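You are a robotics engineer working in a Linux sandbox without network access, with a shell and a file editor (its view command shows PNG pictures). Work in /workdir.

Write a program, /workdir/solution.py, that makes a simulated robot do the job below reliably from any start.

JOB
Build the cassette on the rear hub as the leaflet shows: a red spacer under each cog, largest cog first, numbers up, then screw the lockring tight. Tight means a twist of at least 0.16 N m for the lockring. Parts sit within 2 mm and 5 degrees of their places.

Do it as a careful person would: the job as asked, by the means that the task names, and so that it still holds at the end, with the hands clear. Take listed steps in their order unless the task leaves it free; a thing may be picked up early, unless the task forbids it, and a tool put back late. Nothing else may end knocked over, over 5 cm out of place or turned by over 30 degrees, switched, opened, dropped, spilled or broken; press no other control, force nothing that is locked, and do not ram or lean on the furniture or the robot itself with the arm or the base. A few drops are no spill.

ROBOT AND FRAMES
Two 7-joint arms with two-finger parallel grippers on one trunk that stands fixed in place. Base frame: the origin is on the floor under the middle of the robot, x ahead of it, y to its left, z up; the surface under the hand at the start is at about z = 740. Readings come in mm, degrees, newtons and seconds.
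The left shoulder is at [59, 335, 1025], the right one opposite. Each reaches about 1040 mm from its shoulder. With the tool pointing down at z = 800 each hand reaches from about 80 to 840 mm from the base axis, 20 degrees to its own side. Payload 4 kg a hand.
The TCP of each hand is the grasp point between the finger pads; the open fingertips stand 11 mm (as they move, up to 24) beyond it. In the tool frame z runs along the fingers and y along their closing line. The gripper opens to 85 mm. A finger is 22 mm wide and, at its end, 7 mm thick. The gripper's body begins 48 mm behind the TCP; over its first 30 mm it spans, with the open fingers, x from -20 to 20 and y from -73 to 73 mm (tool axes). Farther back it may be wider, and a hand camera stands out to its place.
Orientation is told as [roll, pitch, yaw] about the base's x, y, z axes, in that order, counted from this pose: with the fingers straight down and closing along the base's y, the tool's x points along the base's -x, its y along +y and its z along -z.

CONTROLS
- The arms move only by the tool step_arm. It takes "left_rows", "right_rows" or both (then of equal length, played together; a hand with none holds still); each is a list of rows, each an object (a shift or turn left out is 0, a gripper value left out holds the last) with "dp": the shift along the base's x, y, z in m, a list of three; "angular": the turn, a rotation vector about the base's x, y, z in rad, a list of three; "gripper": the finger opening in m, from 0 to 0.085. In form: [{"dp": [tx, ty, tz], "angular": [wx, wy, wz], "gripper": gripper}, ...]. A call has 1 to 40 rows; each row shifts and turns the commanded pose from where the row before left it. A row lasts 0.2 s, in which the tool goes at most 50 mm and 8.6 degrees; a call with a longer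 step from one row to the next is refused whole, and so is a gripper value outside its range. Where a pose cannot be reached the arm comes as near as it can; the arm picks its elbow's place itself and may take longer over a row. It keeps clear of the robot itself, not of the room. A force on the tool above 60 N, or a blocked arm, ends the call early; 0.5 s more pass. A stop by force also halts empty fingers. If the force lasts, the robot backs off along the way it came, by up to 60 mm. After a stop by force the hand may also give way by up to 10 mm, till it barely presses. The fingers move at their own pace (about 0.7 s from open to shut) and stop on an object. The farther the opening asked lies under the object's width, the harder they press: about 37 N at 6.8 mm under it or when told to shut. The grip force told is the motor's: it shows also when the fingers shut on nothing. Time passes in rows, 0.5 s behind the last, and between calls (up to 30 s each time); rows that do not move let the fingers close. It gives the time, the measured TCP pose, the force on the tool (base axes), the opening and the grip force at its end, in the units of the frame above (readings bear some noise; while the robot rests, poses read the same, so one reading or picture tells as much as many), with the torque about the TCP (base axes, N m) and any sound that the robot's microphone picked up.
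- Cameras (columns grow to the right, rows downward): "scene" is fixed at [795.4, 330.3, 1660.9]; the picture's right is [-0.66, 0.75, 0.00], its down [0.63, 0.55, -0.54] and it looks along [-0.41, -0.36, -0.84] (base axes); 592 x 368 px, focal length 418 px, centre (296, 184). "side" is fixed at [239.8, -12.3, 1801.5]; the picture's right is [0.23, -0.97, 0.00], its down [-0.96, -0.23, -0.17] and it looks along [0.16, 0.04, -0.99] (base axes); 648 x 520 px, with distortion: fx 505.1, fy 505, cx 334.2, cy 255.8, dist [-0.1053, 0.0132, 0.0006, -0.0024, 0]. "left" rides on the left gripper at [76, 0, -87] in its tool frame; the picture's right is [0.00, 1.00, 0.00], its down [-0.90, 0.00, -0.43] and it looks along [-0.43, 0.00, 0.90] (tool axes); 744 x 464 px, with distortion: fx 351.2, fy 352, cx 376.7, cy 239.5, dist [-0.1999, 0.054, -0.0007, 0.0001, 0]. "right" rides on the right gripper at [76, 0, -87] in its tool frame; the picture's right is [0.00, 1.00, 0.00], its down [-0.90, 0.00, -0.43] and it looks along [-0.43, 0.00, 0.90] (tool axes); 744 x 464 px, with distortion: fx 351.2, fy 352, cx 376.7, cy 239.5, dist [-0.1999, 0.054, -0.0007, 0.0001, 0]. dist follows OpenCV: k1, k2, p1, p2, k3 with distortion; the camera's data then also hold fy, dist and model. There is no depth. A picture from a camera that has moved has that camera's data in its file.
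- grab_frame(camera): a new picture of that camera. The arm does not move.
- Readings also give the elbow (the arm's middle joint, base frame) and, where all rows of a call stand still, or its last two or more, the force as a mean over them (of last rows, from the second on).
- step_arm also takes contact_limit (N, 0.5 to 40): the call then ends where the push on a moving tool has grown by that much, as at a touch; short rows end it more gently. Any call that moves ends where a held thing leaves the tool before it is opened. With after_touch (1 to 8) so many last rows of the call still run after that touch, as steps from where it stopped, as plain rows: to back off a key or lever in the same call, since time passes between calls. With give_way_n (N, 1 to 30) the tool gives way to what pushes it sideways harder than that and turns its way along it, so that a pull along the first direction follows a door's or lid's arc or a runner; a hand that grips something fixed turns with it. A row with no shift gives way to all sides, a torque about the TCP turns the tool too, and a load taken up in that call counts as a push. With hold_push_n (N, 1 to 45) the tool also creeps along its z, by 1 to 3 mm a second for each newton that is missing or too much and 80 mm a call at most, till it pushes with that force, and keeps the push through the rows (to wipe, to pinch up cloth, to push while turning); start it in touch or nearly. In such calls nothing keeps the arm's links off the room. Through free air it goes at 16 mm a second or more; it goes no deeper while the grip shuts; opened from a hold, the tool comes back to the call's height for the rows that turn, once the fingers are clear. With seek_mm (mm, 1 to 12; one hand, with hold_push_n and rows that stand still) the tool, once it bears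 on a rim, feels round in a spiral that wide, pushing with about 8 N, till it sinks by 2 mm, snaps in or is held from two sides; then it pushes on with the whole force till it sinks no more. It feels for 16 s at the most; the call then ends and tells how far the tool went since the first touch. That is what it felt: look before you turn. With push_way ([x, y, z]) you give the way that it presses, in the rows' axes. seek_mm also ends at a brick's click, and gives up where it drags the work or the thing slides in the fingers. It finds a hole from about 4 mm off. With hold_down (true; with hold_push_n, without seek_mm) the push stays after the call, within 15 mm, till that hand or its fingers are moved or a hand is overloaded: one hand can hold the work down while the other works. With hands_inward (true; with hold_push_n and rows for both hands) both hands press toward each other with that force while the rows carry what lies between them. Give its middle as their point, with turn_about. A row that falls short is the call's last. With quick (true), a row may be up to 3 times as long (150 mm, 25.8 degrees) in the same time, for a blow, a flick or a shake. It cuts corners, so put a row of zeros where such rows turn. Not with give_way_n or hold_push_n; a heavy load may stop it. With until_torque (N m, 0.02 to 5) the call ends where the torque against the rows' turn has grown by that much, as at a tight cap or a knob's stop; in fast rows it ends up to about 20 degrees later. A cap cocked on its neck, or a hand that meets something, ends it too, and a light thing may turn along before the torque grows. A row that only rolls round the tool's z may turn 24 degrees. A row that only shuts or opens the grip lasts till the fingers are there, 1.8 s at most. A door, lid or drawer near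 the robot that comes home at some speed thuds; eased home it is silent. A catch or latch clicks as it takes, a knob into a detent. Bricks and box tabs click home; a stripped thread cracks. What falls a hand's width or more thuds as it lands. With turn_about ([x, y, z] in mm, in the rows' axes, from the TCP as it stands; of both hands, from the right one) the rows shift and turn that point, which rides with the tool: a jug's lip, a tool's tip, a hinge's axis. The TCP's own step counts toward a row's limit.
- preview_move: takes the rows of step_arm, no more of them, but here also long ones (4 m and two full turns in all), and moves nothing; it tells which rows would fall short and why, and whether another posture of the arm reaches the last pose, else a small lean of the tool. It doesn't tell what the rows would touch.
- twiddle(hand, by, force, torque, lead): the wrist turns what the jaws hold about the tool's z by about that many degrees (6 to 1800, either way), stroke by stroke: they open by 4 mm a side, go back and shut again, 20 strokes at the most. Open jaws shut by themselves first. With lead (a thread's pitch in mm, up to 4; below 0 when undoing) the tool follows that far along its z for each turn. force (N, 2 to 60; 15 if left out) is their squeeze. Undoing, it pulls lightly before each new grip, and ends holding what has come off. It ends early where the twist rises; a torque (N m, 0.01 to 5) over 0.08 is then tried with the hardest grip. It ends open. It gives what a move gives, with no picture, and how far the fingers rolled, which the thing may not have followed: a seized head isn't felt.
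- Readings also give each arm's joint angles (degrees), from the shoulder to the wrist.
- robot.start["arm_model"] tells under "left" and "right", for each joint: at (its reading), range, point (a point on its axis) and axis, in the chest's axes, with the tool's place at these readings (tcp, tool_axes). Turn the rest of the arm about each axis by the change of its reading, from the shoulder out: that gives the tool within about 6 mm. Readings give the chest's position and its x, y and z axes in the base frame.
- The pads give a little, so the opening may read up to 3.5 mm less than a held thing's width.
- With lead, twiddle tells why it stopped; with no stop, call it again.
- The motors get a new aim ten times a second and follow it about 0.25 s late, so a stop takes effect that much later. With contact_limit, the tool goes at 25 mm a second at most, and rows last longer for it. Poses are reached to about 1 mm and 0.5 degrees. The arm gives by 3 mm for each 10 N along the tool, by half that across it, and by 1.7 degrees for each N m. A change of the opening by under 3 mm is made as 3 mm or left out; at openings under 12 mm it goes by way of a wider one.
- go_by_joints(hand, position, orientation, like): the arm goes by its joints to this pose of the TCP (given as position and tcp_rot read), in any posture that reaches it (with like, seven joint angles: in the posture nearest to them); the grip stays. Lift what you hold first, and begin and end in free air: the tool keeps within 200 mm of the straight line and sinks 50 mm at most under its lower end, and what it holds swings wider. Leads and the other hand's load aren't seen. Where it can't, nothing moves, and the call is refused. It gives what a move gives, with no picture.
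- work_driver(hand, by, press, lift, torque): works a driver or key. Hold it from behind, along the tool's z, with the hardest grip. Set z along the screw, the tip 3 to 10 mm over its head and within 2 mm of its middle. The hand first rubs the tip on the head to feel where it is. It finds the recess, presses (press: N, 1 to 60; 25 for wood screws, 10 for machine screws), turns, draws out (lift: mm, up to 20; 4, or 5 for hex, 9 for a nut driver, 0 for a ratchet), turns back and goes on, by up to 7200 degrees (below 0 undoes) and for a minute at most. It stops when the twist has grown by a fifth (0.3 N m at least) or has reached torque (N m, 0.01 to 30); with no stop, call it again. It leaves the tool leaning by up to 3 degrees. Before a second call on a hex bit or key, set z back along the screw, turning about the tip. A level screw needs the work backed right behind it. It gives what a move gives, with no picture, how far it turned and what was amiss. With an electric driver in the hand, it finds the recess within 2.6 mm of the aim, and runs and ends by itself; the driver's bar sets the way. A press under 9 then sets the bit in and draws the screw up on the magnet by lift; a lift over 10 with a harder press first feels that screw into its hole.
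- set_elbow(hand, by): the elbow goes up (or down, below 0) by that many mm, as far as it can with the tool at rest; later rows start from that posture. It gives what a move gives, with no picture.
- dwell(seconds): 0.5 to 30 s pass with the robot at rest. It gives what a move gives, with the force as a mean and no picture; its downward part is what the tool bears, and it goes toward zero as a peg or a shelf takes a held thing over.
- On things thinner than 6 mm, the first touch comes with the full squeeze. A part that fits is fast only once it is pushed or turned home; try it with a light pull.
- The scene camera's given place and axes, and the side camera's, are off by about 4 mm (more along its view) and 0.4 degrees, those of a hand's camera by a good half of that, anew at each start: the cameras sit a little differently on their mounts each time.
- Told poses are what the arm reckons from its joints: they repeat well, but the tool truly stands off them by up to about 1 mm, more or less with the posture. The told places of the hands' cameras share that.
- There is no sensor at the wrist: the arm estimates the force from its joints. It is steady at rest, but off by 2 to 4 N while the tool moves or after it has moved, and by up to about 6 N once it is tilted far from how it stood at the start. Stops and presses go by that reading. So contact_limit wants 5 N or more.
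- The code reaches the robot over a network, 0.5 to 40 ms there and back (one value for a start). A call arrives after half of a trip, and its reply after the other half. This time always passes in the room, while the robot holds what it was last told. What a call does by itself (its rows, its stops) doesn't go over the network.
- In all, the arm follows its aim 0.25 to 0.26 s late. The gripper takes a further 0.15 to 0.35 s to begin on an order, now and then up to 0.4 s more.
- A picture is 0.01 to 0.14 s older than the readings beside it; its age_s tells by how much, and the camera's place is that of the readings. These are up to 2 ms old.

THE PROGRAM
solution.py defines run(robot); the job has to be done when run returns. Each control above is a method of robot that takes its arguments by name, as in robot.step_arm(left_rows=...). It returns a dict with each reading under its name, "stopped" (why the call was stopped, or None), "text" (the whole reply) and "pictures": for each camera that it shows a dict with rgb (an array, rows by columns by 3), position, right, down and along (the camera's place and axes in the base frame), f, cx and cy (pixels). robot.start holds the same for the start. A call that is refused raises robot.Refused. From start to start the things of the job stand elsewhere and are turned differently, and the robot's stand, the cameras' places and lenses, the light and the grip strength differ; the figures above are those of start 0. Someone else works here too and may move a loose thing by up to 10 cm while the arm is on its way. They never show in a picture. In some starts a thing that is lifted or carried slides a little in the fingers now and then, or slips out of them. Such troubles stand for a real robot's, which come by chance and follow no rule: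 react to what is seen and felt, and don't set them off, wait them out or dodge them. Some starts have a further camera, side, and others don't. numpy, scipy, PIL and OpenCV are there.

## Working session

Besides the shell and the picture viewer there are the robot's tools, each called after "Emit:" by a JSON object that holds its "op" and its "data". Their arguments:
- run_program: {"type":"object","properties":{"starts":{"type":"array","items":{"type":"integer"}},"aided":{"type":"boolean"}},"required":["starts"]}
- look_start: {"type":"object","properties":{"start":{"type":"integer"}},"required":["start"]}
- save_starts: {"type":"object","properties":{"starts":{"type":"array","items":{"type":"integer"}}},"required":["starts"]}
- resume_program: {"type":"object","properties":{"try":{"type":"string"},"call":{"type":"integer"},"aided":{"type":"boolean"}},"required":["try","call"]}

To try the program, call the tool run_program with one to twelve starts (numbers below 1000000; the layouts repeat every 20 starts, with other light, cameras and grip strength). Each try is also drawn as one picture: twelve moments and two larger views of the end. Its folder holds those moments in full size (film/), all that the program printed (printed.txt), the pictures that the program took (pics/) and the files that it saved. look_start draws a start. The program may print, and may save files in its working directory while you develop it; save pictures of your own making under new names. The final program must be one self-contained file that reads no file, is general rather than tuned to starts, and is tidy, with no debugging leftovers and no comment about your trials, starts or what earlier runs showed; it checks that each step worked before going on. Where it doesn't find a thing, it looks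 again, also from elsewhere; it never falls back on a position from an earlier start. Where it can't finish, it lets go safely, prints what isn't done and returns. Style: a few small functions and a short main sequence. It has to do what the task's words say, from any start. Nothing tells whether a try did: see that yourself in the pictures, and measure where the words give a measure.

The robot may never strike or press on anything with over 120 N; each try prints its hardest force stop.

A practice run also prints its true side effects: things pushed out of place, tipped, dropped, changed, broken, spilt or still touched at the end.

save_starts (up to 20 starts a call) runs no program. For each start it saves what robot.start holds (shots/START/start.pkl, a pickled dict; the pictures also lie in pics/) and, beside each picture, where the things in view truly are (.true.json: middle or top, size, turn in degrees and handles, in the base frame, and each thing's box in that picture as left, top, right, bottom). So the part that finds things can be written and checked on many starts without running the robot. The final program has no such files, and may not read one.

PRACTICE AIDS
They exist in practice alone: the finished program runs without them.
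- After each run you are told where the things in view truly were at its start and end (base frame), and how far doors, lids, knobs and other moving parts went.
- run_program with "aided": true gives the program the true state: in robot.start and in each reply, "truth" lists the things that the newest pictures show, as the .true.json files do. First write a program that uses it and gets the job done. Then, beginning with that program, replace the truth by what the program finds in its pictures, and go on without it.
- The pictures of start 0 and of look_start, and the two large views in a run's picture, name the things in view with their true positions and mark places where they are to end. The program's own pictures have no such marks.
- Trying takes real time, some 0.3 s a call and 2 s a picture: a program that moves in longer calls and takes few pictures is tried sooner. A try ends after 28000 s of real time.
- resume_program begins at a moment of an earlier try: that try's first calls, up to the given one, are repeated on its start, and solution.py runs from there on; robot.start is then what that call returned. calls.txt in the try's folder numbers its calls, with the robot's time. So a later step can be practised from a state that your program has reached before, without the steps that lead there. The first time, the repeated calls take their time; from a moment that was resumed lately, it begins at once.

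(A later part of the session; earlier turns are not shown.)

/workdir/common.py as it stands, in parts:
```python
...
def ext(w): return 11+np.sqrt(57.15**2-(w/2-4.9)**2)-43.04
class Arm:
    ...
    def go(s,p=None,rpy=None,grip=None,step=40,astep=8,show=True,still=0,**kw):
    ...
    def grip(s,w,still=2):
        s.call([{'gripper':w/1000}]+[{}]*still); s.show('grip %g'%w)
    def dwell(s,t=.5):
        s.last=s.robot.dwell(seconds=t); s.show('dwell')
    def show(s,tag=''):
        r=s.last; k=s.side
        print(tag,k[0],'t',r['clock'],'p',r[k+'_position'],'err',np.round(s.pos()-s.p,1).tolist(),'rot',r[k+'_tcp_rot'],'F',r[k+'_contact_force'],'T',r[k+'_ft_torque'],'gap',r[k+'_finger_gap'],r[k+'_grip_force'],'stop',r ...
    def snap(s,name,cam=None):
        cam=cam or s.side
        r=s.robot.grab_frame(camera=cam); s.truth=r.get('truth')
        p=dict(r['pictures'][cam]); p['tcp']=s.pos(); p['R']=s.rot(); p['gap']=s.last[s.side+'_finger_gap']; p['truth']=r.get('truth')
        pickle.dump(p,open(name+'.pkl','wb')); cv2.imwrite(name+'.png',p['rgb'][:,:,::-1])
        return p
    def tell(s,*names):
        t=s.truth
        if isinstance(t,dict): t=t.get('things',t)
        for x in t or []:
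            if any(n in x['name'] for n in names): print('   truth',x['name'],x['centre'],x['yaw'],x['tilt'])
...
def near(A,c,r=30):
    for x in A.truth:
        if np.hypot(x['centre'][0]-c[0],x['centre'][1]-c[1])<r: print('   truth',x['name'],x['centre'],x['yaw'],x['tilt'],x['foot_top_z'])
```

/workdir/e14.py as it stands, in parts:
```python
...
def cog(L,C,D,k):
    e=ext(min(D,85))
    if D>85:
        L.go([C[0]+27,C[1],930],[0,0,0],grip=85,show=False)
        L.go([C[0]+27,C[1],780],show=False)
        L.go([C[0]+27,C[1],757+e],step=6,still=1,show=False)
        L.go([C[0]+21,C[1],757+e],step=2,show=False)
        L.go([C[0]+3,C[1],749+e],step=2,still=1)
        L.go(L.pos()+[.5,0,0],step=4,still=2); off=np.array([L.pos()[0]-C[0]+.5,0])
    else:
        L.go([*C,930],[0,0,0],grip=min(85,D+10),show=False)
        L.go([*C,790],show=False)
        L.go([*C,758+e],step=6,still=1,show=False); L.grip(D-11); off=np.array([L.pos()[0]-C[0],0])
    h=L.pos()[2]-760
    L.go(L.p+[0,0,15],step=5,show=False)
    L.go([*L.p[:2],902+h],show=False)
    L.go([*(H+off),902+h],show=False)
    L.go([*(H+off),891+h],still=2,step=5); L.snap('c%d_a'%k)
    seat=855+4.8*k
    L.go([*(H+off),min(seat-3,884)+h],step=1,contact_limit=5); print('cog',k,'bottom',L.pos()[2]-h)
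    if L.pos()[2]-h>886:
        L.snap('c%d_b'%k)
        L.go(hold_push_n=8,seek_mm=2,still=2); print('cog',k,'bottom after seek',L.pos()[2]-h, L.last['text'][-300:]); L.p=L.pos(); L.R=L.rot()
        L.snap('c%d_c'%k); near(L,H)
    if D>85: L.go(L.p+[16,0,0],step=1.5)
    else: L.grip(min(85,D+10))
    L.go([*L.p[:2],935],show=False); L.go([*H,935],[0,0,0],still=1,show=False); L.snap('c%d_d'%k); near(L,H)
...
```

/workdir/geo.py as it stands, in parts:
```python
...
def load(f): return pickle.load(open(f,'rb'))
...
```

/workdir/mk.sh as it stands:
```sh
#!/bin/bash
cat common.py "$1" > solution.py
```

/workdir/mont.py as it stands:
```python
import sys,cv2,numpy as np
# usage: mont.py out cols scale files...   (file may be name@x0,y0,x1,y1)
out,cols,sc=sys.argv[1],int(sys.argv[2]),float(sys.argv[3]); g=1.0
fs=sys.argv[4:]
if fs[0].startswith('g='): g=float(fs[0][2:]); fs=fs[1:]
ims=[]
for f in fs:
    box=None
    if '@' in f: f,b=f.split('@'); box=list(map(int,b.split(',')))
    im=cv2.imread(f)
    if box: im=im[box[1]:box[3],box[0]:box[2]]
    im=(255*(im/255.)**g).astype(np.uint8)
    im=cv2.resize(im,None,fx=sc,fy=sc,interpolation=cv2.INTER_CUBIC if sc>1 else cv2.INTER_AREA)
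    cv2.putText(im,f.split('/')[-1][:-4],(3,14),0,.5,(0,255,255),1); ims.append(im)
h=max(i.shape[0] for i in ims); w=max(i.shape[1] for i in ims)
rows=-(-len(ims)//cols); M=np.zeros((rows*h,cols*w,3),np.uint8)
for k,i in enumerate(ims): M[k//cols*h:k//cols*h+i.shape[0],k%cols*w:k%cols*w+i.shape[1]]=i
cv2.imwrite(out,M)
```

View /workdir/v/a.png

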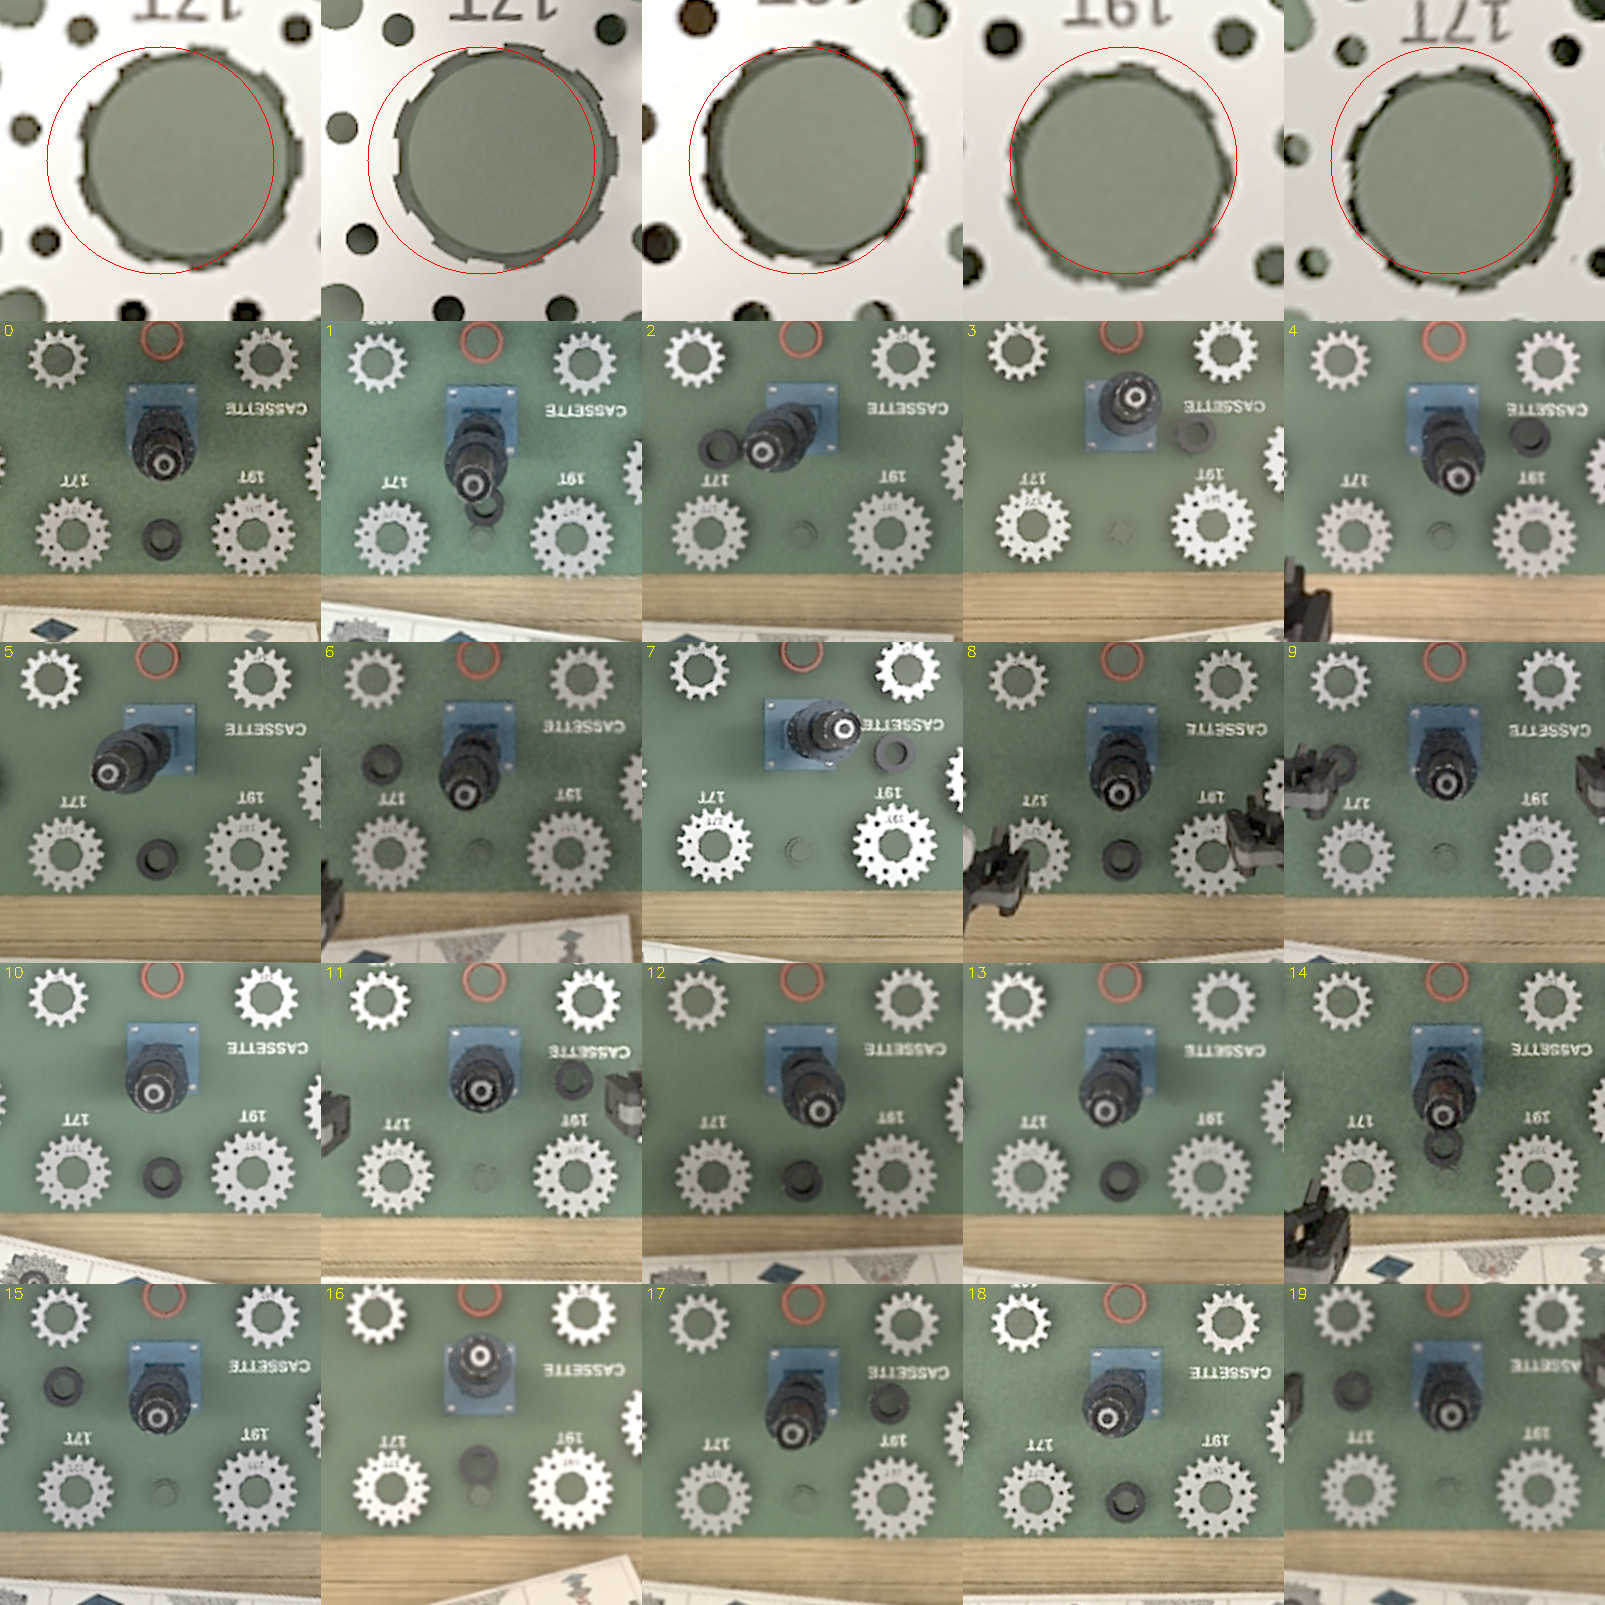

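```bash
cd /workdir && python - <<'EOF'
import pickle,numpy as np
st=pickle.load(open('shots/0/start.pkl','rb'))
import pprint; pprint.pprint(st['arm_model'],width=200,compact=True)
s=open('e14.py').read()
s=s.replace("758+e],step=6","756.5+e],step=6").replace("4.8*k","4.4*k").replace("753+e]","752+e]").replace("850+4.4*k+h","851+4.4*k+h")
s=s.replace("L.go([*L.p[:2],902+h],show=False)","L.go([*L.p[:2],902+h],step=20,show=False)")
s+='''    C=np.array([642,0.])
    L.go([*C,940],[0,0,90],grip=52); L.go([*C,800],still=1); L.snap('k0')
    L.go([*C,755.5+ext(40)],step=5,still=1); L.grip(28); L.snap('k1'); near(L,C)
    L.go([*C,800],step=5); L.go([*C,935],step=20,still=1); L.snap('k2'); near(L,C)
    L.go([*H,935],step=20,still=1); L.go([*H,920],step=5,still=1); L.snap('k3')
    L.go([*H,905],step=.5,contact_limit=5); L.dwell(); L.snap('k4'); L.tell('lock')
'''
open('e16.py','w').write(s)
EOF
./mk.sh e16.py
```

```text
{'left': {'at': [-11.82, 9.58, -36.44, 83.36, 5.63, 88.95, 155.56],
          'axis': [[0.0, 0.0, -1.0], [-0.2048, 0.9788, 0.0], [0.1628, 0.0341, 0.9861], [0.4085, 0.9074, -0.0988], [0.9109, -0.4122, -0.019], [0.4122, 0.9111, -0.0008], [-0.001, -0.0004, -1.0]],
          'point': [[60.0, 330.0, -128.4], [58.9, 335.3, 0.0], [91.9, 348.7, 207.4], [123.5, 350.1, 415.5], [310.8, 258.4, 412.2], [407.2, 214.5, 410.2], [407.0, 214.3, 242.7]],
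          'range': [[-175.0, 175.0], [-126.0, 126.0], [-175.0, 175.0], [2.0, 145.0], [-175.0, 175.0], [-117.0, 117.0], [-175.0, 175.0]],
          'slides': [False, False, False, False, False, False, False],
          'tcp': [406.8, 214.2, 100.7],
          'tool_axes': [[-1.0, -0.0018, 0.001], [-0.0018, 1.0, -0.0004], [-0.001, -0.0004, -1.0]]},
 'right': {'at': [-21.68, 17.67, -58.95, 83.28, 15.1, 87.43, 143.32],
           'axis': [[0.0, 0.0, 1.0], [0.3694, 0.9293, 0.0], [-0.2821, 0.1121, -0.9528], [-0.568, 0.7808, 0.26], [-0.8009, -0.5972, 0.044], [-0.5978, 0.8016, -0.0002], [-0.0008, -0.0003, 1.0]],
           'point': [[60.0, -330.0, -128.4], [58.0, -335.0, 0.0], [115.0, -364.5, 200.5], [170.7, -383.1, 402.6], [334.0, -253.7, 395.0], [418.8, -190.2, 390.4], [418.8, -190.1, 222.9]],
           'range': [[-175.0, 175.0], [-126.0, 126.0], [-175.0, 175.0], [2.0, 145.0], [-175.0, 175.0], [-117.0, 117.0], [-175.0, 175.0]],
           'slides': [False, False, False, False, False, False, False],
           'tcp': [418.9, -190.0, 80.9],
           'tool_axes': [[-1.0, -0.0006, -0.0008], [-0.0006, 1.0, 0.0003], [0.0008, 0.0003, -1.0]]}}
```

Emit:
{"op": "run_program", "data": {"starts": [20,40,60], "aided": true}}

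```text
start 20: the program ran to its end; ended at 377 s after 266 calls; force stops 0; side effects: none; picture: runs/019_start20/film.png
truly, at the start (base frame, mm): cassette spacer middle [374.0, 207.0, 755.0], turned -90.0 degrees; twenty-one-tooth cog middle [570.0, 186.0, 761.0], turned -90.0 degrees; cassette spacer middle [374.0, 138.0, 755.0], turned -90.0 degrees; nineteen-tooth cog middle [635.0, 90.0, 761.0], turned -90.0 degrees; cassette spacer middle [374.0, 69.0, 755.0], turned -90.0 degrees; seventeen-tooth cog middle [635.0, -88.0, 761.0], turned -90.0 degrees; cassette spacer middle [374.0, 0.0, 755.0], turned -90.0 degrees; sixteen-tooth cog middle [568.0, -190.0, 761.0], turned -90.0 degrees; cassette spacer middle [374.0, -69.0, 755.0], turned -90.0 degrees; fifteen-tooth cog middle [458.0, 198.0, 761.0], turned -90.0 degrees; cassette spacer middle [374.0, -138.0, 755.0], turned -90.0 degrees; fourteen-tooth cog middle [462.0, 103.0, 761.0], turned -90.0 degrees; cassette spacer middle [374.0, -207.0, 755.0], turned -90.0 degrees; thirteen-tooth cog middle [462.0, -103.0, 761.0], turned -90.0 degrees; cassette spacer middle [442.0, 0.0, 755.0], turned -90.0 degrees; twelve-tooth cog middle [458.0, -198.0, 761.0], turned -90.0 degrees
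truly, at the end (base frame, mm): cassette spacer middle [525.0, 0.0, 882.0], turned -88.0 degrees; twenty-one-tooth cog middle [672.0, -17.0, 753.0], turned -88.0 degrees; cassette spacer middle [525.0, 0.0, 874.0], turned -94.0 degrees; nineteen-tooth cog middle [525.0, 0.0, 858.0], turned -92.0 degrees; cassette spacer middle [525.0, 0.0, 869.0], turned -92.0 degrees; seventeen-tooth cog middle [525.0, 0.0, 863.0], turned -92.0 degrees; cassette spacer middle [525.0, 0.0, 856.0], turned -87.0 degrees; sixteen-tooth cog middle [525.0, 1.0, 867.0], turned -90.0 degrees; cassette spacer middle [525.0, 0.0, 860.0], turned -91.0 degrees; fifteen-tooth cog middle [525.0, 1.0, 871.0], turned -90.0 degrees; cassette spacer middle [525.0, 0.0, 865.0], turned -89.0 degrees; fourteen-tooth cog middle [525.0, 0.0, 876.0], turned -90.0 degrees; cassette spacer middle [525.0, 0.0, 878.0], turned -90.0 degrees; thirteen-tooth cog middle [525.0, 0.0, 880.0], turned -89.0 degrees; cassette spacer middle [525.0, 0.0, 853.0], turned -92.0 degrees; twelve-tooth cog middle [525.0, 0.0, 885.0], turned -89.0 degrees
74.0] -94.0 0 [872.0, 875.0]
   truth nineteen-tooth cog [525.0, 0.0, 858.0] -92.0 0 [857.0, 859.0]
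   truth cassette spacer [525.0, 0.0, 869.0] -92.0 0 [868.0, 871.0]
   truth seventeen-tooth cog [525.0, 0.0, 863.0] -92.0 0 [862.0, 863.0]
   truth cassette spacer [525.0, 0.0, 856.0] -87.0 0 [855.0, 857.0]
   truth sixteen-tooth cog [525.0, 1.0, 867.0] -90.0 0 [866.0, 868.0]
   truth cassette spacer [525.0, 0.0, 860.0] -91.0 0 [859.0, 862.0]
   truth fifteen-tooth cog [525.0, 1.0, 871.0] -90.0 0 [870.0, 872.0]
   truth cassette spacer [525.0, 0.0, 865.0] -89.0 0 [863.0, 866.0]
   truth fourteen-tooth cog [525.0, 0.0, 876.0] -90.0 0 [875.0, 877.0]
   truth cassette spacer [525.0, 0.0, 878.0] -90.0 0 [877.0, 879.0]
   truth thirteen-tooth cog [525.0, 0.0, 880.0] -89.0 0 [879.0, 881.0]
   truth cassette spacer [525.0, 0.0, 853.0] -92.0 0 [852.0, 855.0]
   truth twelve-tooth cog [525.0, 0.0, 885.0] -89.0 0 [884.0, 886.0]
go l t 359.5 p [642.4, 0.8, 938.9] err [0.4, 0.8, -1.1] rot [0.9, 0.2, 90.0] F [0.5, -0.1, 0.3] T [-0.03, 0.05, 0.08] gap 50.9 0.1 stop None
go l t 361.0 p [642.9, 0.7, 798.9] err [0.9, 0.7, -1.1] rot [0.8, 0.1, 89.8] F [0.2, 0.3, -0.6] T [-0.02, -0.04, 0.07] gap 50.9 0.1 stop None
go l t 362.8 p [643.8, 0.8, 779.4] err [1.8, 0.8, 0.8] rot [0.4, 0.2, 89.9] F [0.8, 0.0, 2.2] T [0.19, 0.1, 0.1] gap 50.9 0.8 stop None
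grip 28 l t 364.3 p [645.1, 0.3, 782.8] err [3.1, 0.3, 4.2] rot [-0.2, 0.3, 89.9] F [1.7, 1.1, 6.3] T [-0.06, -0.07, 0.08] gap 29.2 4.0 stop None
go l t 365.8 p [642.4, 0.8, 799.7] err [0.4, 0.8, -0.3] rot [0.3, 0.2, 89.9] F [2.2, -0.4, 0.2] T [0.08, 0.29, -0.11] gap 28.1 0.0 stop None
go l t 367.9 p [642.6, 0.4, 934.1] err [0.6, 0.4, -0.9] rot [0.4, 0.2, 89.9] F [-0.1, -0.9, -0.3] T [0.09, 0.01, 0.02] gap 28.1 0.0 stop None
go l t 369.9 p [526.3, 1.7, 934.5] err [0.8, 1.1, -0.5] rot [0.3, 0.2, 89.8] F [0.4, -0.6, -0.4] T [0.13, -0.04, 0.12] gap 28.1 0.0 stop None
go l t 371.2 p [526.8, 1.1, 919.1] err [1.3, 0.5, -0.9] rot [0.4, 0.2, 89.9] F [0.7, 0.1, 1.1] T [0.01, 0.07, 0.05] gap 28.1 0.1 stop None
go l t 376.1 p [526.7, 1.5, 913.4] err [0.0, 0.0, 0.0] rot [0.1, 0.2, 89.9] F [-0.2, 0.2, 0.4] T [0.16, -0.12, -0.02] gap 28.1 0.1 stop stopped in row 22 (left hand): the force on the tool changed by as much as was asked; the commanded pose now lies on the row's line, as far along as the tool got
dwell l t 377.1 p [526.8, 1.6, 913.5] err [0.1, 0.1, 0.1] rot [0.5, 0.4, 89.9] F [0.9, 0.6, 1.1] T [-0.03, 0.01, 0.01] gap 28.1 0.5 stop None

start 40: the program ran to its end; ended at 382 s after 260 calls; force stops 0; side effects: lockring is still touched; picture: runs/019_start40/film.png
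truly, at the start (base frame, mm): cassette spacer middle [374.0, 207.0, 755.0], turned -90.0 degrees; twenty-one-tooth cog middle [570.0, 186.0, 761.0], turned -90.0 degrees; cassette spacer middle [374.0, 138.0, 755.0], turned -90.0 degrees; nineteen-tooth cog middle [635.0, 90.0, 761.0], turned -90.0 degrees; cassette spacer middle [374.0, 69.0, 755.0], turned -90.0 degrees; seventeen-tooth cog middle [635.0, -88.0, 761.0], turned -90.0 degrees; cassette spacer middle [374.0, 0.0, 755.0], turned -90.0 degrees; sixteen-tooth cog middle [568.0, -190.0, 761.0], turned -90.0 degrees; cassette spacer middle [374.0, -69.0, 755.0], turned -90.0 degrees; fifteen-tooth cog middle [458.0, 198.0, 761.0], turned -90.0 degrees; cassette spacer middle [374.0, -138.0, 755.0], turned -90.0 degrees; fourteen-tooth cog middle [462.0, 103.0, 761.0], turned -90.0 degrees; cassette spacer middle [374.0, -207.0, 755.0], turned -90.0 degrees; thirteen-tooth cog middle [462.0, -103.0, 761.0], turned -90.0 degrees; cassette spacer middle [442.0, 0.0, 755.0], turned -90.0 degrees; twelve-tooth cog middle [458.0, -198.0, 761.0], turned -90.0 degrees
truly, at the end (base frame, mm): cassette spacer middle [525.0, 0.0, 884.0], turned -91.0 degrees; twenty-one-tooth cog middle [525.0, 0.0, 856.0], turned -90.0 degrees; cassette spacer middle [525.0, 0.0, 875.0], turned -91.0 degrees; nineteen-tooth cog middle [525.0, 1.0, 860.0], turned -91.0 degrees; cassette spacer middle [525.0, 0.0, 871.0], turned -90.0 degrees; seventeen-tooth cog middle [525.0, 0.0, 864.0], turned -90.0 degrees; cassette spacer middle [525.0, 0.0, 858.0], turned -91.0 degrees; sixteen-tooth cog middle [525.0, 0.0, 869.0], turned -90.0 degrees; cassette spacer middle [525.0, 0.0, 862.0], turned -91.0 degrees; fifteen-tooth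 cog middle [525.0, 1.0, 873.0], turned -91.0 degrees; cassette spacer middle [525.0, 0.0, 867.0], turned -95.0 degrees; fourteen-tooth cog middle [525.0, 1.0, 878.0], turned -90.0 degrees; cassette spacer middle [525.0, 0.0, 880.0], turned -92.0 degrees; thirteen-tooth cog middle [525.0, 0.0, 882.0], turned -91.0 degrees; cassette spacer middle [525.0, 0.0, 853.0], turned -90.0 degrees; twelve-tooth cog middle [525.0, 1.0, 887.0], turned -91.0 degrees
 nineteen-tooth cog [525.0, 1.0, 860.0] -91.0 0 [859.0, 861.0]
   truth cassette spacer [525.0, 0.0, 871.0] -90.0 0 [870.0, 872.0]
   truth seventeen-tooth cog [525.0, 0.0, 864.0] -90.0 0 [864.0, 865.0]
   truth cassette spacer [525.0, 0.0, 858.0] -91.0 0 [856.0, 859.0]
   truth sixteen-tooth cog [525.0, 0.0, 869.0] -90.0 0 [868.0, 870.0]
   truth cassette spacer [525.0, 0.0, 862.0] -91.0 0 [861.0, 864.0]
   truth fifteen-tooth cog [525.0, 1.0, 873.0] -91.0 0 [872.0, 874.0]
   truth cassette spacer [525.0, 0.0, 867.0] -95.0 0 [865.0, 868.0]
   truth fourteen-tooth cog [525.0, 1.0, 878.0] -90.0 0 [877.0, 879.0]
   truth cassette spacer [525.0, 0.0, 880.0] -92.0 0 [878.0, 881.0]
   truth thirteen-tooth cog [525.0, 0.0, 882.0] -91.0 0 [881.0, 883.0]
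   truth cassette spacer [525.0, 0.0, 853.0] -90.0 0 [852.0, 855.0]
   truth twelve-tooth cog [525.0, 1.0, 887.0] -91.0 0 [886.0, 888.0]
go l t 365.5 p [641.4, -0.3, 939.1] err [-0.6, -0.3, -0.9] rot [0.4, -0.1, 90.1] F [-0.2, -0.3, -0.7] T [0.06, -0.18, 0.08] gap 50.5 0.1 stop None
go l t 367.0 p [641.5, 0.1, 799.4] err [-0.5, 0.1, -0.6] rot [0.3, -0.1, 89.9] F [1.1, 0.4, -0.2] T [-0.05, -0.06, 0.11] gap 50.5 0.0 stop None
go l t 368.8 p [641.9, -0.0, 777.5] err [-0.1, -0.0, -1.1] rot [0.3, -0.1, 89.9] F [0.2, 0.3, -0.8] T [0.12, -0.13, 0.12] gap 50.5 0.0 stop None
grip 28 l t 370.3 p [642.0, -0.1, 777.8] err [0.0, -0.1, -0.8] rot [0.3, -0.1, 89.9] F [0.3, 0.1, -0.3] T [0.12, -0.11, 0.14] gap 39.6 42.8 stop None
go l t 371.9 p [641.8, -0.1, 799.7] err [-0.2, -0.1, -0.3] rot [0.3, -0.1, 89.9] F [-0.1, -1.0, -2.3] T [0.15, -0.09, -0.09] gap 39.6 43.0 stop None
go l t 374.1 p [642.0, 0.2, 934.6] err [0.0, 0.2, -0.4] rot [0.1, 0.1, 90.0] F [0.0, 0.7, -2.4] T [0.02, -0.15, 0.09] gap 39.6 42.2 stop None
go l t 376.1 p [525.4, 1.1, 934.6] err [-0.1, 0.5, -0.4] rot [0.1, 0.1, 90.0] F [0.8, -0.2, -2.1] T [0.17, 0.14, 0.03] gap 39.6 42.9 stop None
go l t 377.4 p [525.3, 0.6, 919.7] err [-0.2, 0.0, -0.3] rot [0.1, 0.1, 89.9] F [0.5, -0.8, -0.3] T [0.11, 0.02, -0.02] gap 39.6 42.6 stop None
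go l t 380.6 p [525.0, 0.1, 917.1] err [0.0, 0.0, 0.0] rot [0.1, 0.1, 89.9] F [0.2, -1.1, -0.7] T [0.14, 0.26, 0.1] gap 39.6 43.1 stop stopped in row 13 (left hand): the force on the tool changed by as much as was asked; the commanded pose now lies on the row's line, as far along as the tool got
dwell l t 381.6 p [525.1, 0.1, 917.1] err [0.1, 0.0, 0.0] rot [0.2, 0.1, 89.9] F [-1.6, -1.6, -0.7] T [0.12, 0.22, 0.16] gap 39.6 43.1 stop None

start 60: the program ran to its end; ended at 378 s after 263 calls; force stops 0; side effects: lockring is still touched; picture: runs/019_start60/film.png
truly, at the start (base frame, mm): cassette spacer middle [374.0, 207.0, 755.0], turned -90.0 degrees; twenty-one-tooth cog middle [570.0, 186.0, 761.0], turned -90.0 degrees; cassette spacer middle [374.0, 138.0, 755.0], turned -90.0 degrees; nineteen-tooth cog middle [635.0, 90.0, 761.0], turned -90.0 degrees; cassette spacer middle [374.0, 69.0, 755.0], turned -90.0 degrees; seventeen-tooth cog middle [635.0, -88.0, 761.0], turned -90.0 degrees; cassette spacer middle [374.0, 0.0, 755.0], turned -90.0 degrees; sixteen-tooth cog middle [568.0, -190.0, 761.0], turned -90.0 degrees; cassette spacer middle [374.0, -69.0, 755.0], turned -90.0 degrees; fifteen-tooth cog middle [458.0, 198.0, 761.0], turned -90.0 degrees; cassette spacer middle [374.0, -138.0, 755.0], turned -90.0 degrees; fourteen-tooth cog middle [462.0, 103.0, 761.0], turned -90.0 degrees; cassette spacer middle [374.0, -207.0, 755.0], turned -90.0 degrees; thirteen-tooth cog middle [462.0, -103.0, 761.0], turned -90.0 degrees; cassette spacer middle [442.0, 0.0, 755.0], turned -90.0 degrees; twelve-tooth cog middle [458.0, -198.0, 761.0], turned -90.0 degrees
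truly, at the end (base frame, mm): cassette spacer middle [525.0, 0.0, 882.0], turned -90.0 degrees; twenty-one-tooth cog middle [525.0, 0.0, 856.0], turned -90.0 degrees; cassette spacer middle [525.0, 0.0, 875.0], turned -91.0 degrees; nineteen-tooth cog middle [525.0, 0.0, 860.0], turned -90.0 degrees; cassette spacer middle [525.0, 0.0, 871.0], turned -92.0 degrees; seventeen-tooth cog middle [525.0, 0.0, 864.0], turned -90.0 degrees; cassette spacer middle [525.0, 0.0, 858.0], turned -91.0 degrees; sixteen-tooth cog middle [525.0, 0.0, 869.0], turned -90.0 degrees; cassette spacer middle [525.0, 0.0, 862.0], turned -89.0 degrees; fifteen-tooth cog middle [525.0, 0.0, 873.0], turned -91.0 degrees; cassette spacer middle [525.0, 0.0, 867.0], turned -90.0 degrees; fourteen-tooth cog middle [525.0, 0.0, 878.0], turned -90.0 degrees; cassette spacer middle [420.0, -145.0, 745.0], turned -89.0 degrees; thirteen-tooth cog middle [525.0, 0.0, 879.0], turned -90.0 degrees; cassette spacer middle [525.0, 0.0, 853.0], turned -90.0 degrees; twelve-tooth cog middle [525.0, 0.0, 884.0], turned -90.0 degrees
0]
   truth cassette spacer [525.0, 0.0, 875.0] -91.0 0 [874.0, 877.0]
   truth nineteen-tooth cog [525.0, 0.0, 860.0] -90.0 0 [859.0, 861.0]
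   truth cassette spacer [525.0, 0.0, 871.0] -92.0 0 [870.0, 872.0]
   truth seventeen-tooth cog [525.0, 0.0, 864.0] -90.0 0 [864.0, 865.0]
   truth cassette spacer [525.0, 0.0, 858.0] -91.0 0 [856.0, 859.0]
   truth sixteen-tooth cog [525.0, 0.0, 869.0] -90.0 0 [868.0, 870.0]
   truth cassette spacer [525.0, 0.0, 862.0] -89.0 0 [861.0, 864.0]
   truth fifteen-tooth cog [525.0, 0.0, 873.0] -91.0 0 [872.0, 874.0]
   truth cassette spacer [525.0, 0.0, 867.0] -90.0 0 [865.0, 868.0]
   truth fourteen-tooth cog [525.0, 0.0, 878.0] -90.0 0 [877.0, 879.0]
   truth thirteen-tooth cog [525.0, 0.0, 879.0] -90.0 0 [879.0, 880.0]
   truth cassette spacer [525.0, 0.0, 853.0] -90.0 0 [852.0, 855.0]
   truth twelve-tooth cog [525.0, 0.0, 884.0] -90.0 0 [883.0, 885.0]
go l t 363.4 p [641.7, -0.2, 940.3] err [-0.3, -0.2, 0.3] rot [0.2, 0.2, 90.4] F [-1.7, 0.2, 0.1] T [-0.07, -0.21, -0.01] gap 50.4 0.0 stop None
go l t 364.9 p [641.7, 0.0, 799.9] err [-0.3, 0.0, -0.1] rot [0.1, 0.2, 90.3] F [-1.0, -0.2, 0.9] T [0.16, 0.13, -0.13] gap 50.4 0.1 stop None
go l t 366.6 p [641.7, 0.3, 778.7] err [-0.3, 0.3, 0.1] rot [0.1, 0.2, 90.3] F [-0.6, -0.1, 1.4] T [0.13, -0.09, -0.05] gap 50.4 0.0 stop None
grip 28 l t 368.2 p [641.7, 0.2, 778.9] err [-0.3, 0.2, 0.3] rot [0.1, 0.2, 90.3] F [-0.7, 0.9, 1.4] T [-0.09, -0.05, -0.13] gap 39.6 40.0 stop None
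go l t 369.7 p [641.6, 0.1, 800.7] err [-0.4, 0.1, 0.7] rot [0.1, 0.2, 90.3] F [-1.3, 0.2, -0.4] T [0.14, -0.12, 0.15] gap 39.6 39.2 stop None
go l t 371.8 p [641.8, 0.6, 934.9] err [-0.2, 0.6, -0.1] rot [0.2, 0.2, 90.3] F [0.0, -0.6, -1.1] T [0.19, 0.11, 0.04] gap 39.6 39.5 stop None
go l t 373.8 p [525.3, 1.5, 935.4] err [-0.2, 0.9, 0.4] rot [0.1, 0.2, 90.2] F [-0.3, -0.1, -0.9] T [0.12, -0.08, -0.06] gap 39.6 39.6 stop None
go l t 375.2 p [525.8, 1.2, 919.9] err [0.3, 0.6, -0.1] rot [0.2, 0.2, 90.3] F [-1.7, 0.1, -1.2] T [0.02, -0.1, 0.07] gap 39.6 40.0 stop None
go l t 377.1 p [525.0, 0.6, 917.8] err [0.0, 0.0, 0.0] rot [0.1, 0.2, 90.2] F [-4.9, -0.5, 1.3] T [0.1, -0.47, 0.0] gap 39.6 40.1 stop stopped in row 7 (left hand): the force on the tool changed by as much as was asked; the commanded pose now lies on the row's line, as far along as the tool got
dwell l t 378.1 p [525.0, 0.6, 917.8] err [0.0, 0.0, 0.0] rot [0.1, 0.2, 90.2] F [-5.0, -0.6, 1.3] T [0.11, -0.46, -0.01] gap 39.6 39.4 stop None
```

```bash
cd /workdir && grep -v truth runs/019_start20/printed.txt | grep -E '^(go|grip|spacer|cog)' | cut -c1-170 | sed -n 6,14p; echo; grep -v truth runs/019_start60/printed.txt | grep -E '^(go|grip|spacer|cog)' | cut -c1-170 | grep -B4 -A1 'spacer 6'; grep -E '^(spacer|cog)' runs/019_start40/printed.txt | cut -c1-32 | tr '\n' ';'; python mont.py v/a.png 2 1 g=0.7 runs/019_start20/c0_a.png runs/019_start20/k0.png runs/019_start40/k1.png runs/019_start40/k4.png
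```

```text
go l t 24.7 p [590.1, 186.3, 768.0] err [17.1, 0.3, 8.0] rot [-0.3, -2.1, 0.4] F [25.8, -1.3, 1.9] T [0.05, -0.01, 0.07] gap 86.4 0.4 stop None
go l t 26.6 p [591.3, 187.3, 768.1] err [0.7, 1.0, 0.1] rot [0.0, -0.2, 0.1] F [1.1, -0.5, -1.7] T [0.05, -0.04, 0.12] gap 86.4 0.3 stop None
go l t 32.7 p [547.5, 1.4, 899.0] err [0.2, 0.8, -0.1] rot [-0.1, -0.2, 0.0] F [0.9, 0.6, -0.9] T [-0.08, 0.09, 0.09] gap 86.4 0.2 stop None
go l t 34.8 p [548.0, 1.2, 895.5] err [0.0, 0.0, 0.0] rot [-0.1, -0.1, 0.0] F [1.9, 0.2, 0.7] T [0.02, 0.15, -0.02] gap 86.4 0.3 stop stopped in row 8 (left hand): the fo
cog 0 bottom 887.4
go l t 41.1 p [550.7, -0.2, 852.1] err [0.0, 0.0, 0.0] rot [-0.4, 1.6, 0.9] F [0.6, 0.8, 0.4] T [0.02, 0.13, 0.01] gap 85.6 0.2 stop stopped in row 3 (left hand): it sank
cog 0 bottom after seek 844.0  [60.0, -350.0]
go l t 43.8 p [567.2, -0.2, 851.2] err [0.5, 0.0, -0.9] rot [-0.4, 1.5, 0.9] F [0.9, 0.9, -0.6] T [-0.13, 0.09, 0.07] gap 85.2 0.0 stop None
grip 30 l t 51.7 p [374.6, -0.1, 774.6] err [0.6, -0.1, -0.3] rot [0.0, 0.1, -0.1] F [0.9, -0.5, -0.1] T [-0.11, 0.17, 0.09] gap 41.2 27.2 stop None

cog 5 bottom after seek 877.0999999999999  [60.0, -360.0]
grip 71 l t 256.6 p [525.5, 0.9, 893.3] err [0.0, 0.0, 0.0] rot [0.0, -0.2, -0.1] F [-1.4, 0.1, 1.4] T [0.05, -0.16, 0.06] gap 71.6 0.0 stop None
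grip 30 r t 266.3 p [374.3, -206.7, 774.6] err [0.3, 0.3, -0.3] rot [0.2, 0.0, 0.0] F [-1.1, 0.2, 0.2] T [-0.01, -0.22, 0.07] gap 41.2 36.0 stop None
go r t 273.4 p [509.6, -3.7, 908.4] err [0.0, 0.0, 0.0] rot [-1.3, 2.4, 0.3] F [-4.4, -4.3, 4.9] T [0.01, -0.23, 0.0] gap 29.5 4.5 stop stopped in row 4 (right hand): the
spacer 6 bottom 887.8
grip 50 r t 275.8 p [509.6, -4.2, 908.4] err [0.0, -0.5, 0.0] rot [-1.5, 2.4, 0.2] F [-0.3, 0.5, 0.0] T [-0.04, -0.06, 0.12] gap 50.0 0.0 stop None
spacer 0 bottom 851.8;cog 0 bottom 854.7;spacer 1 bottom 857.7;cog 1 bottom 888.1;cog 1 bottom after seek 859.5  [;spacer 2 bottom 865.300000000000;cog 2 bottom 888.5;cog 2 bottom after seek 863.7 35;spacer 3 bottom 885.4;cog 3 bottom 888.2;cog 3 bottom after seek 868.5 35;spacer 4 bottom 871.2;cog 4 bottom 888.2;cog 4 bottom after seek 873.2 [6;spacer 5 bottom 875.5;cog 5 bottom 877.4;spacer 6 bottom 884.7;cog 6 bottom 888.3;cog 6 bottom after seek 881.4 [3;spacer 7 bottom 884.1;cog 7 bottom 888.0;cog 7 bottom after seek 886.1 , ;
```

View /workdir/v/a.png

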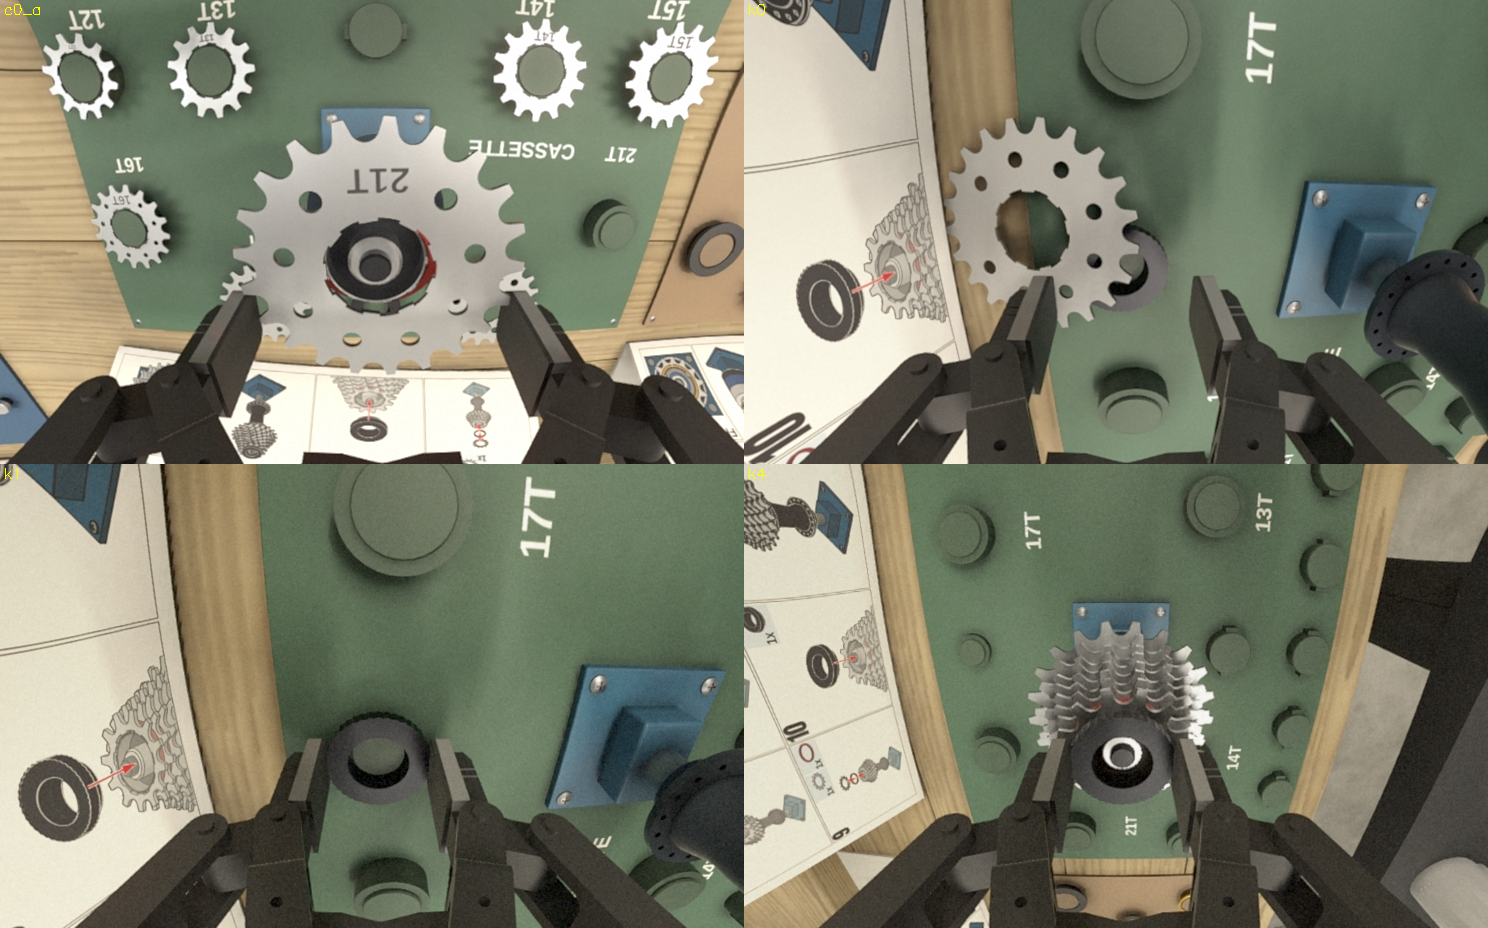

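```bash
cd /workdir && tail -4 runs/019_start40/calls.txt; cat > e17.py <<'EOF'
def lock(L):
    for t in L.truth or []:
        if 'lock' in t['name']: print('   truth',t)
def run(robot):
    L=Arm(robot,'left'); L.show('start')
    for i in range(8):
        r=robot.twiddle(hand='left',by=360,force=15,torque=0.3,lead=1.0); L.last=r; L.show('tw'); 
        print([ (k,v) for k,v in r.items() if not k.startswith(('left_','right_','chest','text','truth','pictures'))])
        L.snap('w%d'%i); lock(L)
        if r['stopped']: break
EOF
./mk.sh e17.py
```

```text
257 377.5 s grab_frame
258 380.6 s step_arm
259 381.6 s dwell
260 381.7 s grab_frame
```

Emit:
{"op": "resume_program", "data": {"try": "019_start40", "call": 259, "aided": true}}

```text
start 40: the program ran to its end; ended at 450 s after 4 calls; force stops 0; side effects: none; picture: runs/020_start40/film.png
truly, at the start (base frame, mm): cassette spacer middle [374.0, 207.0, 755.0], turned -90.0 degrees; twenty-one-tooth cog middle [570.0, 186.0, 761.0], turned -90.0 degrees; cassette spacer middle [374.0, 138.0, 755.0], turned -90.0 degrees; nineteen-tooth cog middle [635.0, 90.0, 761.0], turned -90.0 degrees; cassette spacer middle [374.0, 69.0, 755.0], turned -90.0 degrees; seventeen-tooth cog middle [635.0, -88.0, 761.0], turned -90.0 degrees; cassette spacer middle [374.0, 0.0, 755.0], turned -90.0 degrees; sixteen-tooth cog middle [568.0, -190.0, 761.0], turned -90.0 degrees; cassette spacer middle [374.0, -69.0, 755.0], turned -90.0 degrees; fifteen-tooth cog middle [458.0, 198.0, 761.0], turned -90.0 degrees; cassette spacer middle [374.0, -138.0, 755.0], turned -90.0 degrees; fourteen-tooth cog middle [462.0, 103.0, 761.0], turned -90.0 degrees; cassette spacer middle [374.0, -207.0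, 755.0], turned -90.0 degrees; thirteen-tooth cog middle [462.0, -103.0, 761.0], turned -90.0 degrees; cassette spacer middle [442.0, 0.0, 755.0], turned -90.0 degrees; twelve-tooth cog middle [458.0, -198.0, 761.0], turned -90.0 degrees
truly, at the end (base frame, mm): cassette spacer middle [525.0, 0.0, 884.0], turned -91.0 degrees; twenty-one-tooth cog middle [525.0, 0.0, 856.0], turned -90.0 degrees; cassette spacer middle [525.0, 0.0, 875.0], turned -91.0 degrees; nineteen-tooth cog middle [525.0, 1.0, 860.0], turned -91.0 degrees; cassette spacer middle [525.0, 0.0, 871.0], turned -90.0 degrees; seventeen-tooth cog middle [525.0, 0.0, 864.0], turned -90.0 degrees; cassette spacer middle [525.0, 0.0, 858.0], turned -91.0 degrees; sixteen-tooth cog middle [525.0, 0.0, 869.0], turned -90.0 degrees; cassette spacer middle [525.0, 0.0, 862.0], turned -91.0 degrees; fifteen-tooth cog middle [525.0, 1.0, 873.0], turned -91.0 degrees; cassette spacer middle [525.0, 0.0, 867.0], turned -95.0 degrees; fourteen-tooth cog middle [525.0, 1.0, 878.0], turned -90.0 degrees; cassette spacer middle [525.0, 0.0, 880.0], turned -92.0 degrees; thirteen-tooth cog middle [525.0, 0.0, 882.0], turned -91.0 degrees; cassette spacer middle [525.0, 0.0, 853.0], turned -90.0 degrees; twelve-tooth cog middle [525.0, 1.0, 887.0], turned -91.0 degrees
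start l t 381.6 p [524.9, 0.1, 917.0] err [0.0, 0.0, 0.0] rot [0.2, 0.1, 89.9] F [-1.6, -1.6, -0.7] T [0.12, 0.22, 0.16] gap 39.6 43.1 stop None
tw l t 415.0 p [525.0, 0.7, 916.5] err [0.1, 0.6, -0.5] rot [0.6, 0.2, 89.5] F [1.2, -0.2, -1.5] T [0.17, 0.15, 0.2] gap 58.4 0.0 stop None
[('stopped', None), ('clock', 415.0), ('fingers rolled', 360.0), ('strokes', 4)]
tw l t 449.6 p [531.4, 8.4, 920.3] err [6.5, 8.3, 3.3] rot [1.3, 0.0, 140.3] F [-0.7, -0.9, -1.0] T [0.23, -0.11, 0.11] gap 0.0 24.8 stop the grip shut on nothing
[('stopped', 'the grip shut on nothing'), ('clock', 449.6), ('fingers rolled', 310.0), ('strokes', 3)]
```

```bash
cd /workdir && python mont.py v/a.png 2 1.5 g=0.6 runs/019_start40/k4.png@150,100,600,400 runs/020_start40/w0.png@150,100,600,400 runs/020_start40/w1.png@150,100,600,400 runs/019_start40/k3.png@150,100,600,400; cat runs/020_start40/printed.txt | tail -3 | cut -c1-200
```

```text
[('stopped', None), ('clock', 415.0), ('fingers rolled', 360.0), ('strokes', 4)]
tw l t 449.6 p [531.4, 8.4, 920.3] err [6.5, 8.3, 3.3] rot [1.3, 0.0, 140.3] F [-0.7, -0.9, -1.0] T [0.23, -0.11, 0.11] gap 0.0 24.8 stop the grip shut on nothing
[('stopped', 'the grip shut on nothing'), ('clock', 449.6), ('fingers rolled', 310.0), ('strokes', 3)]
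```

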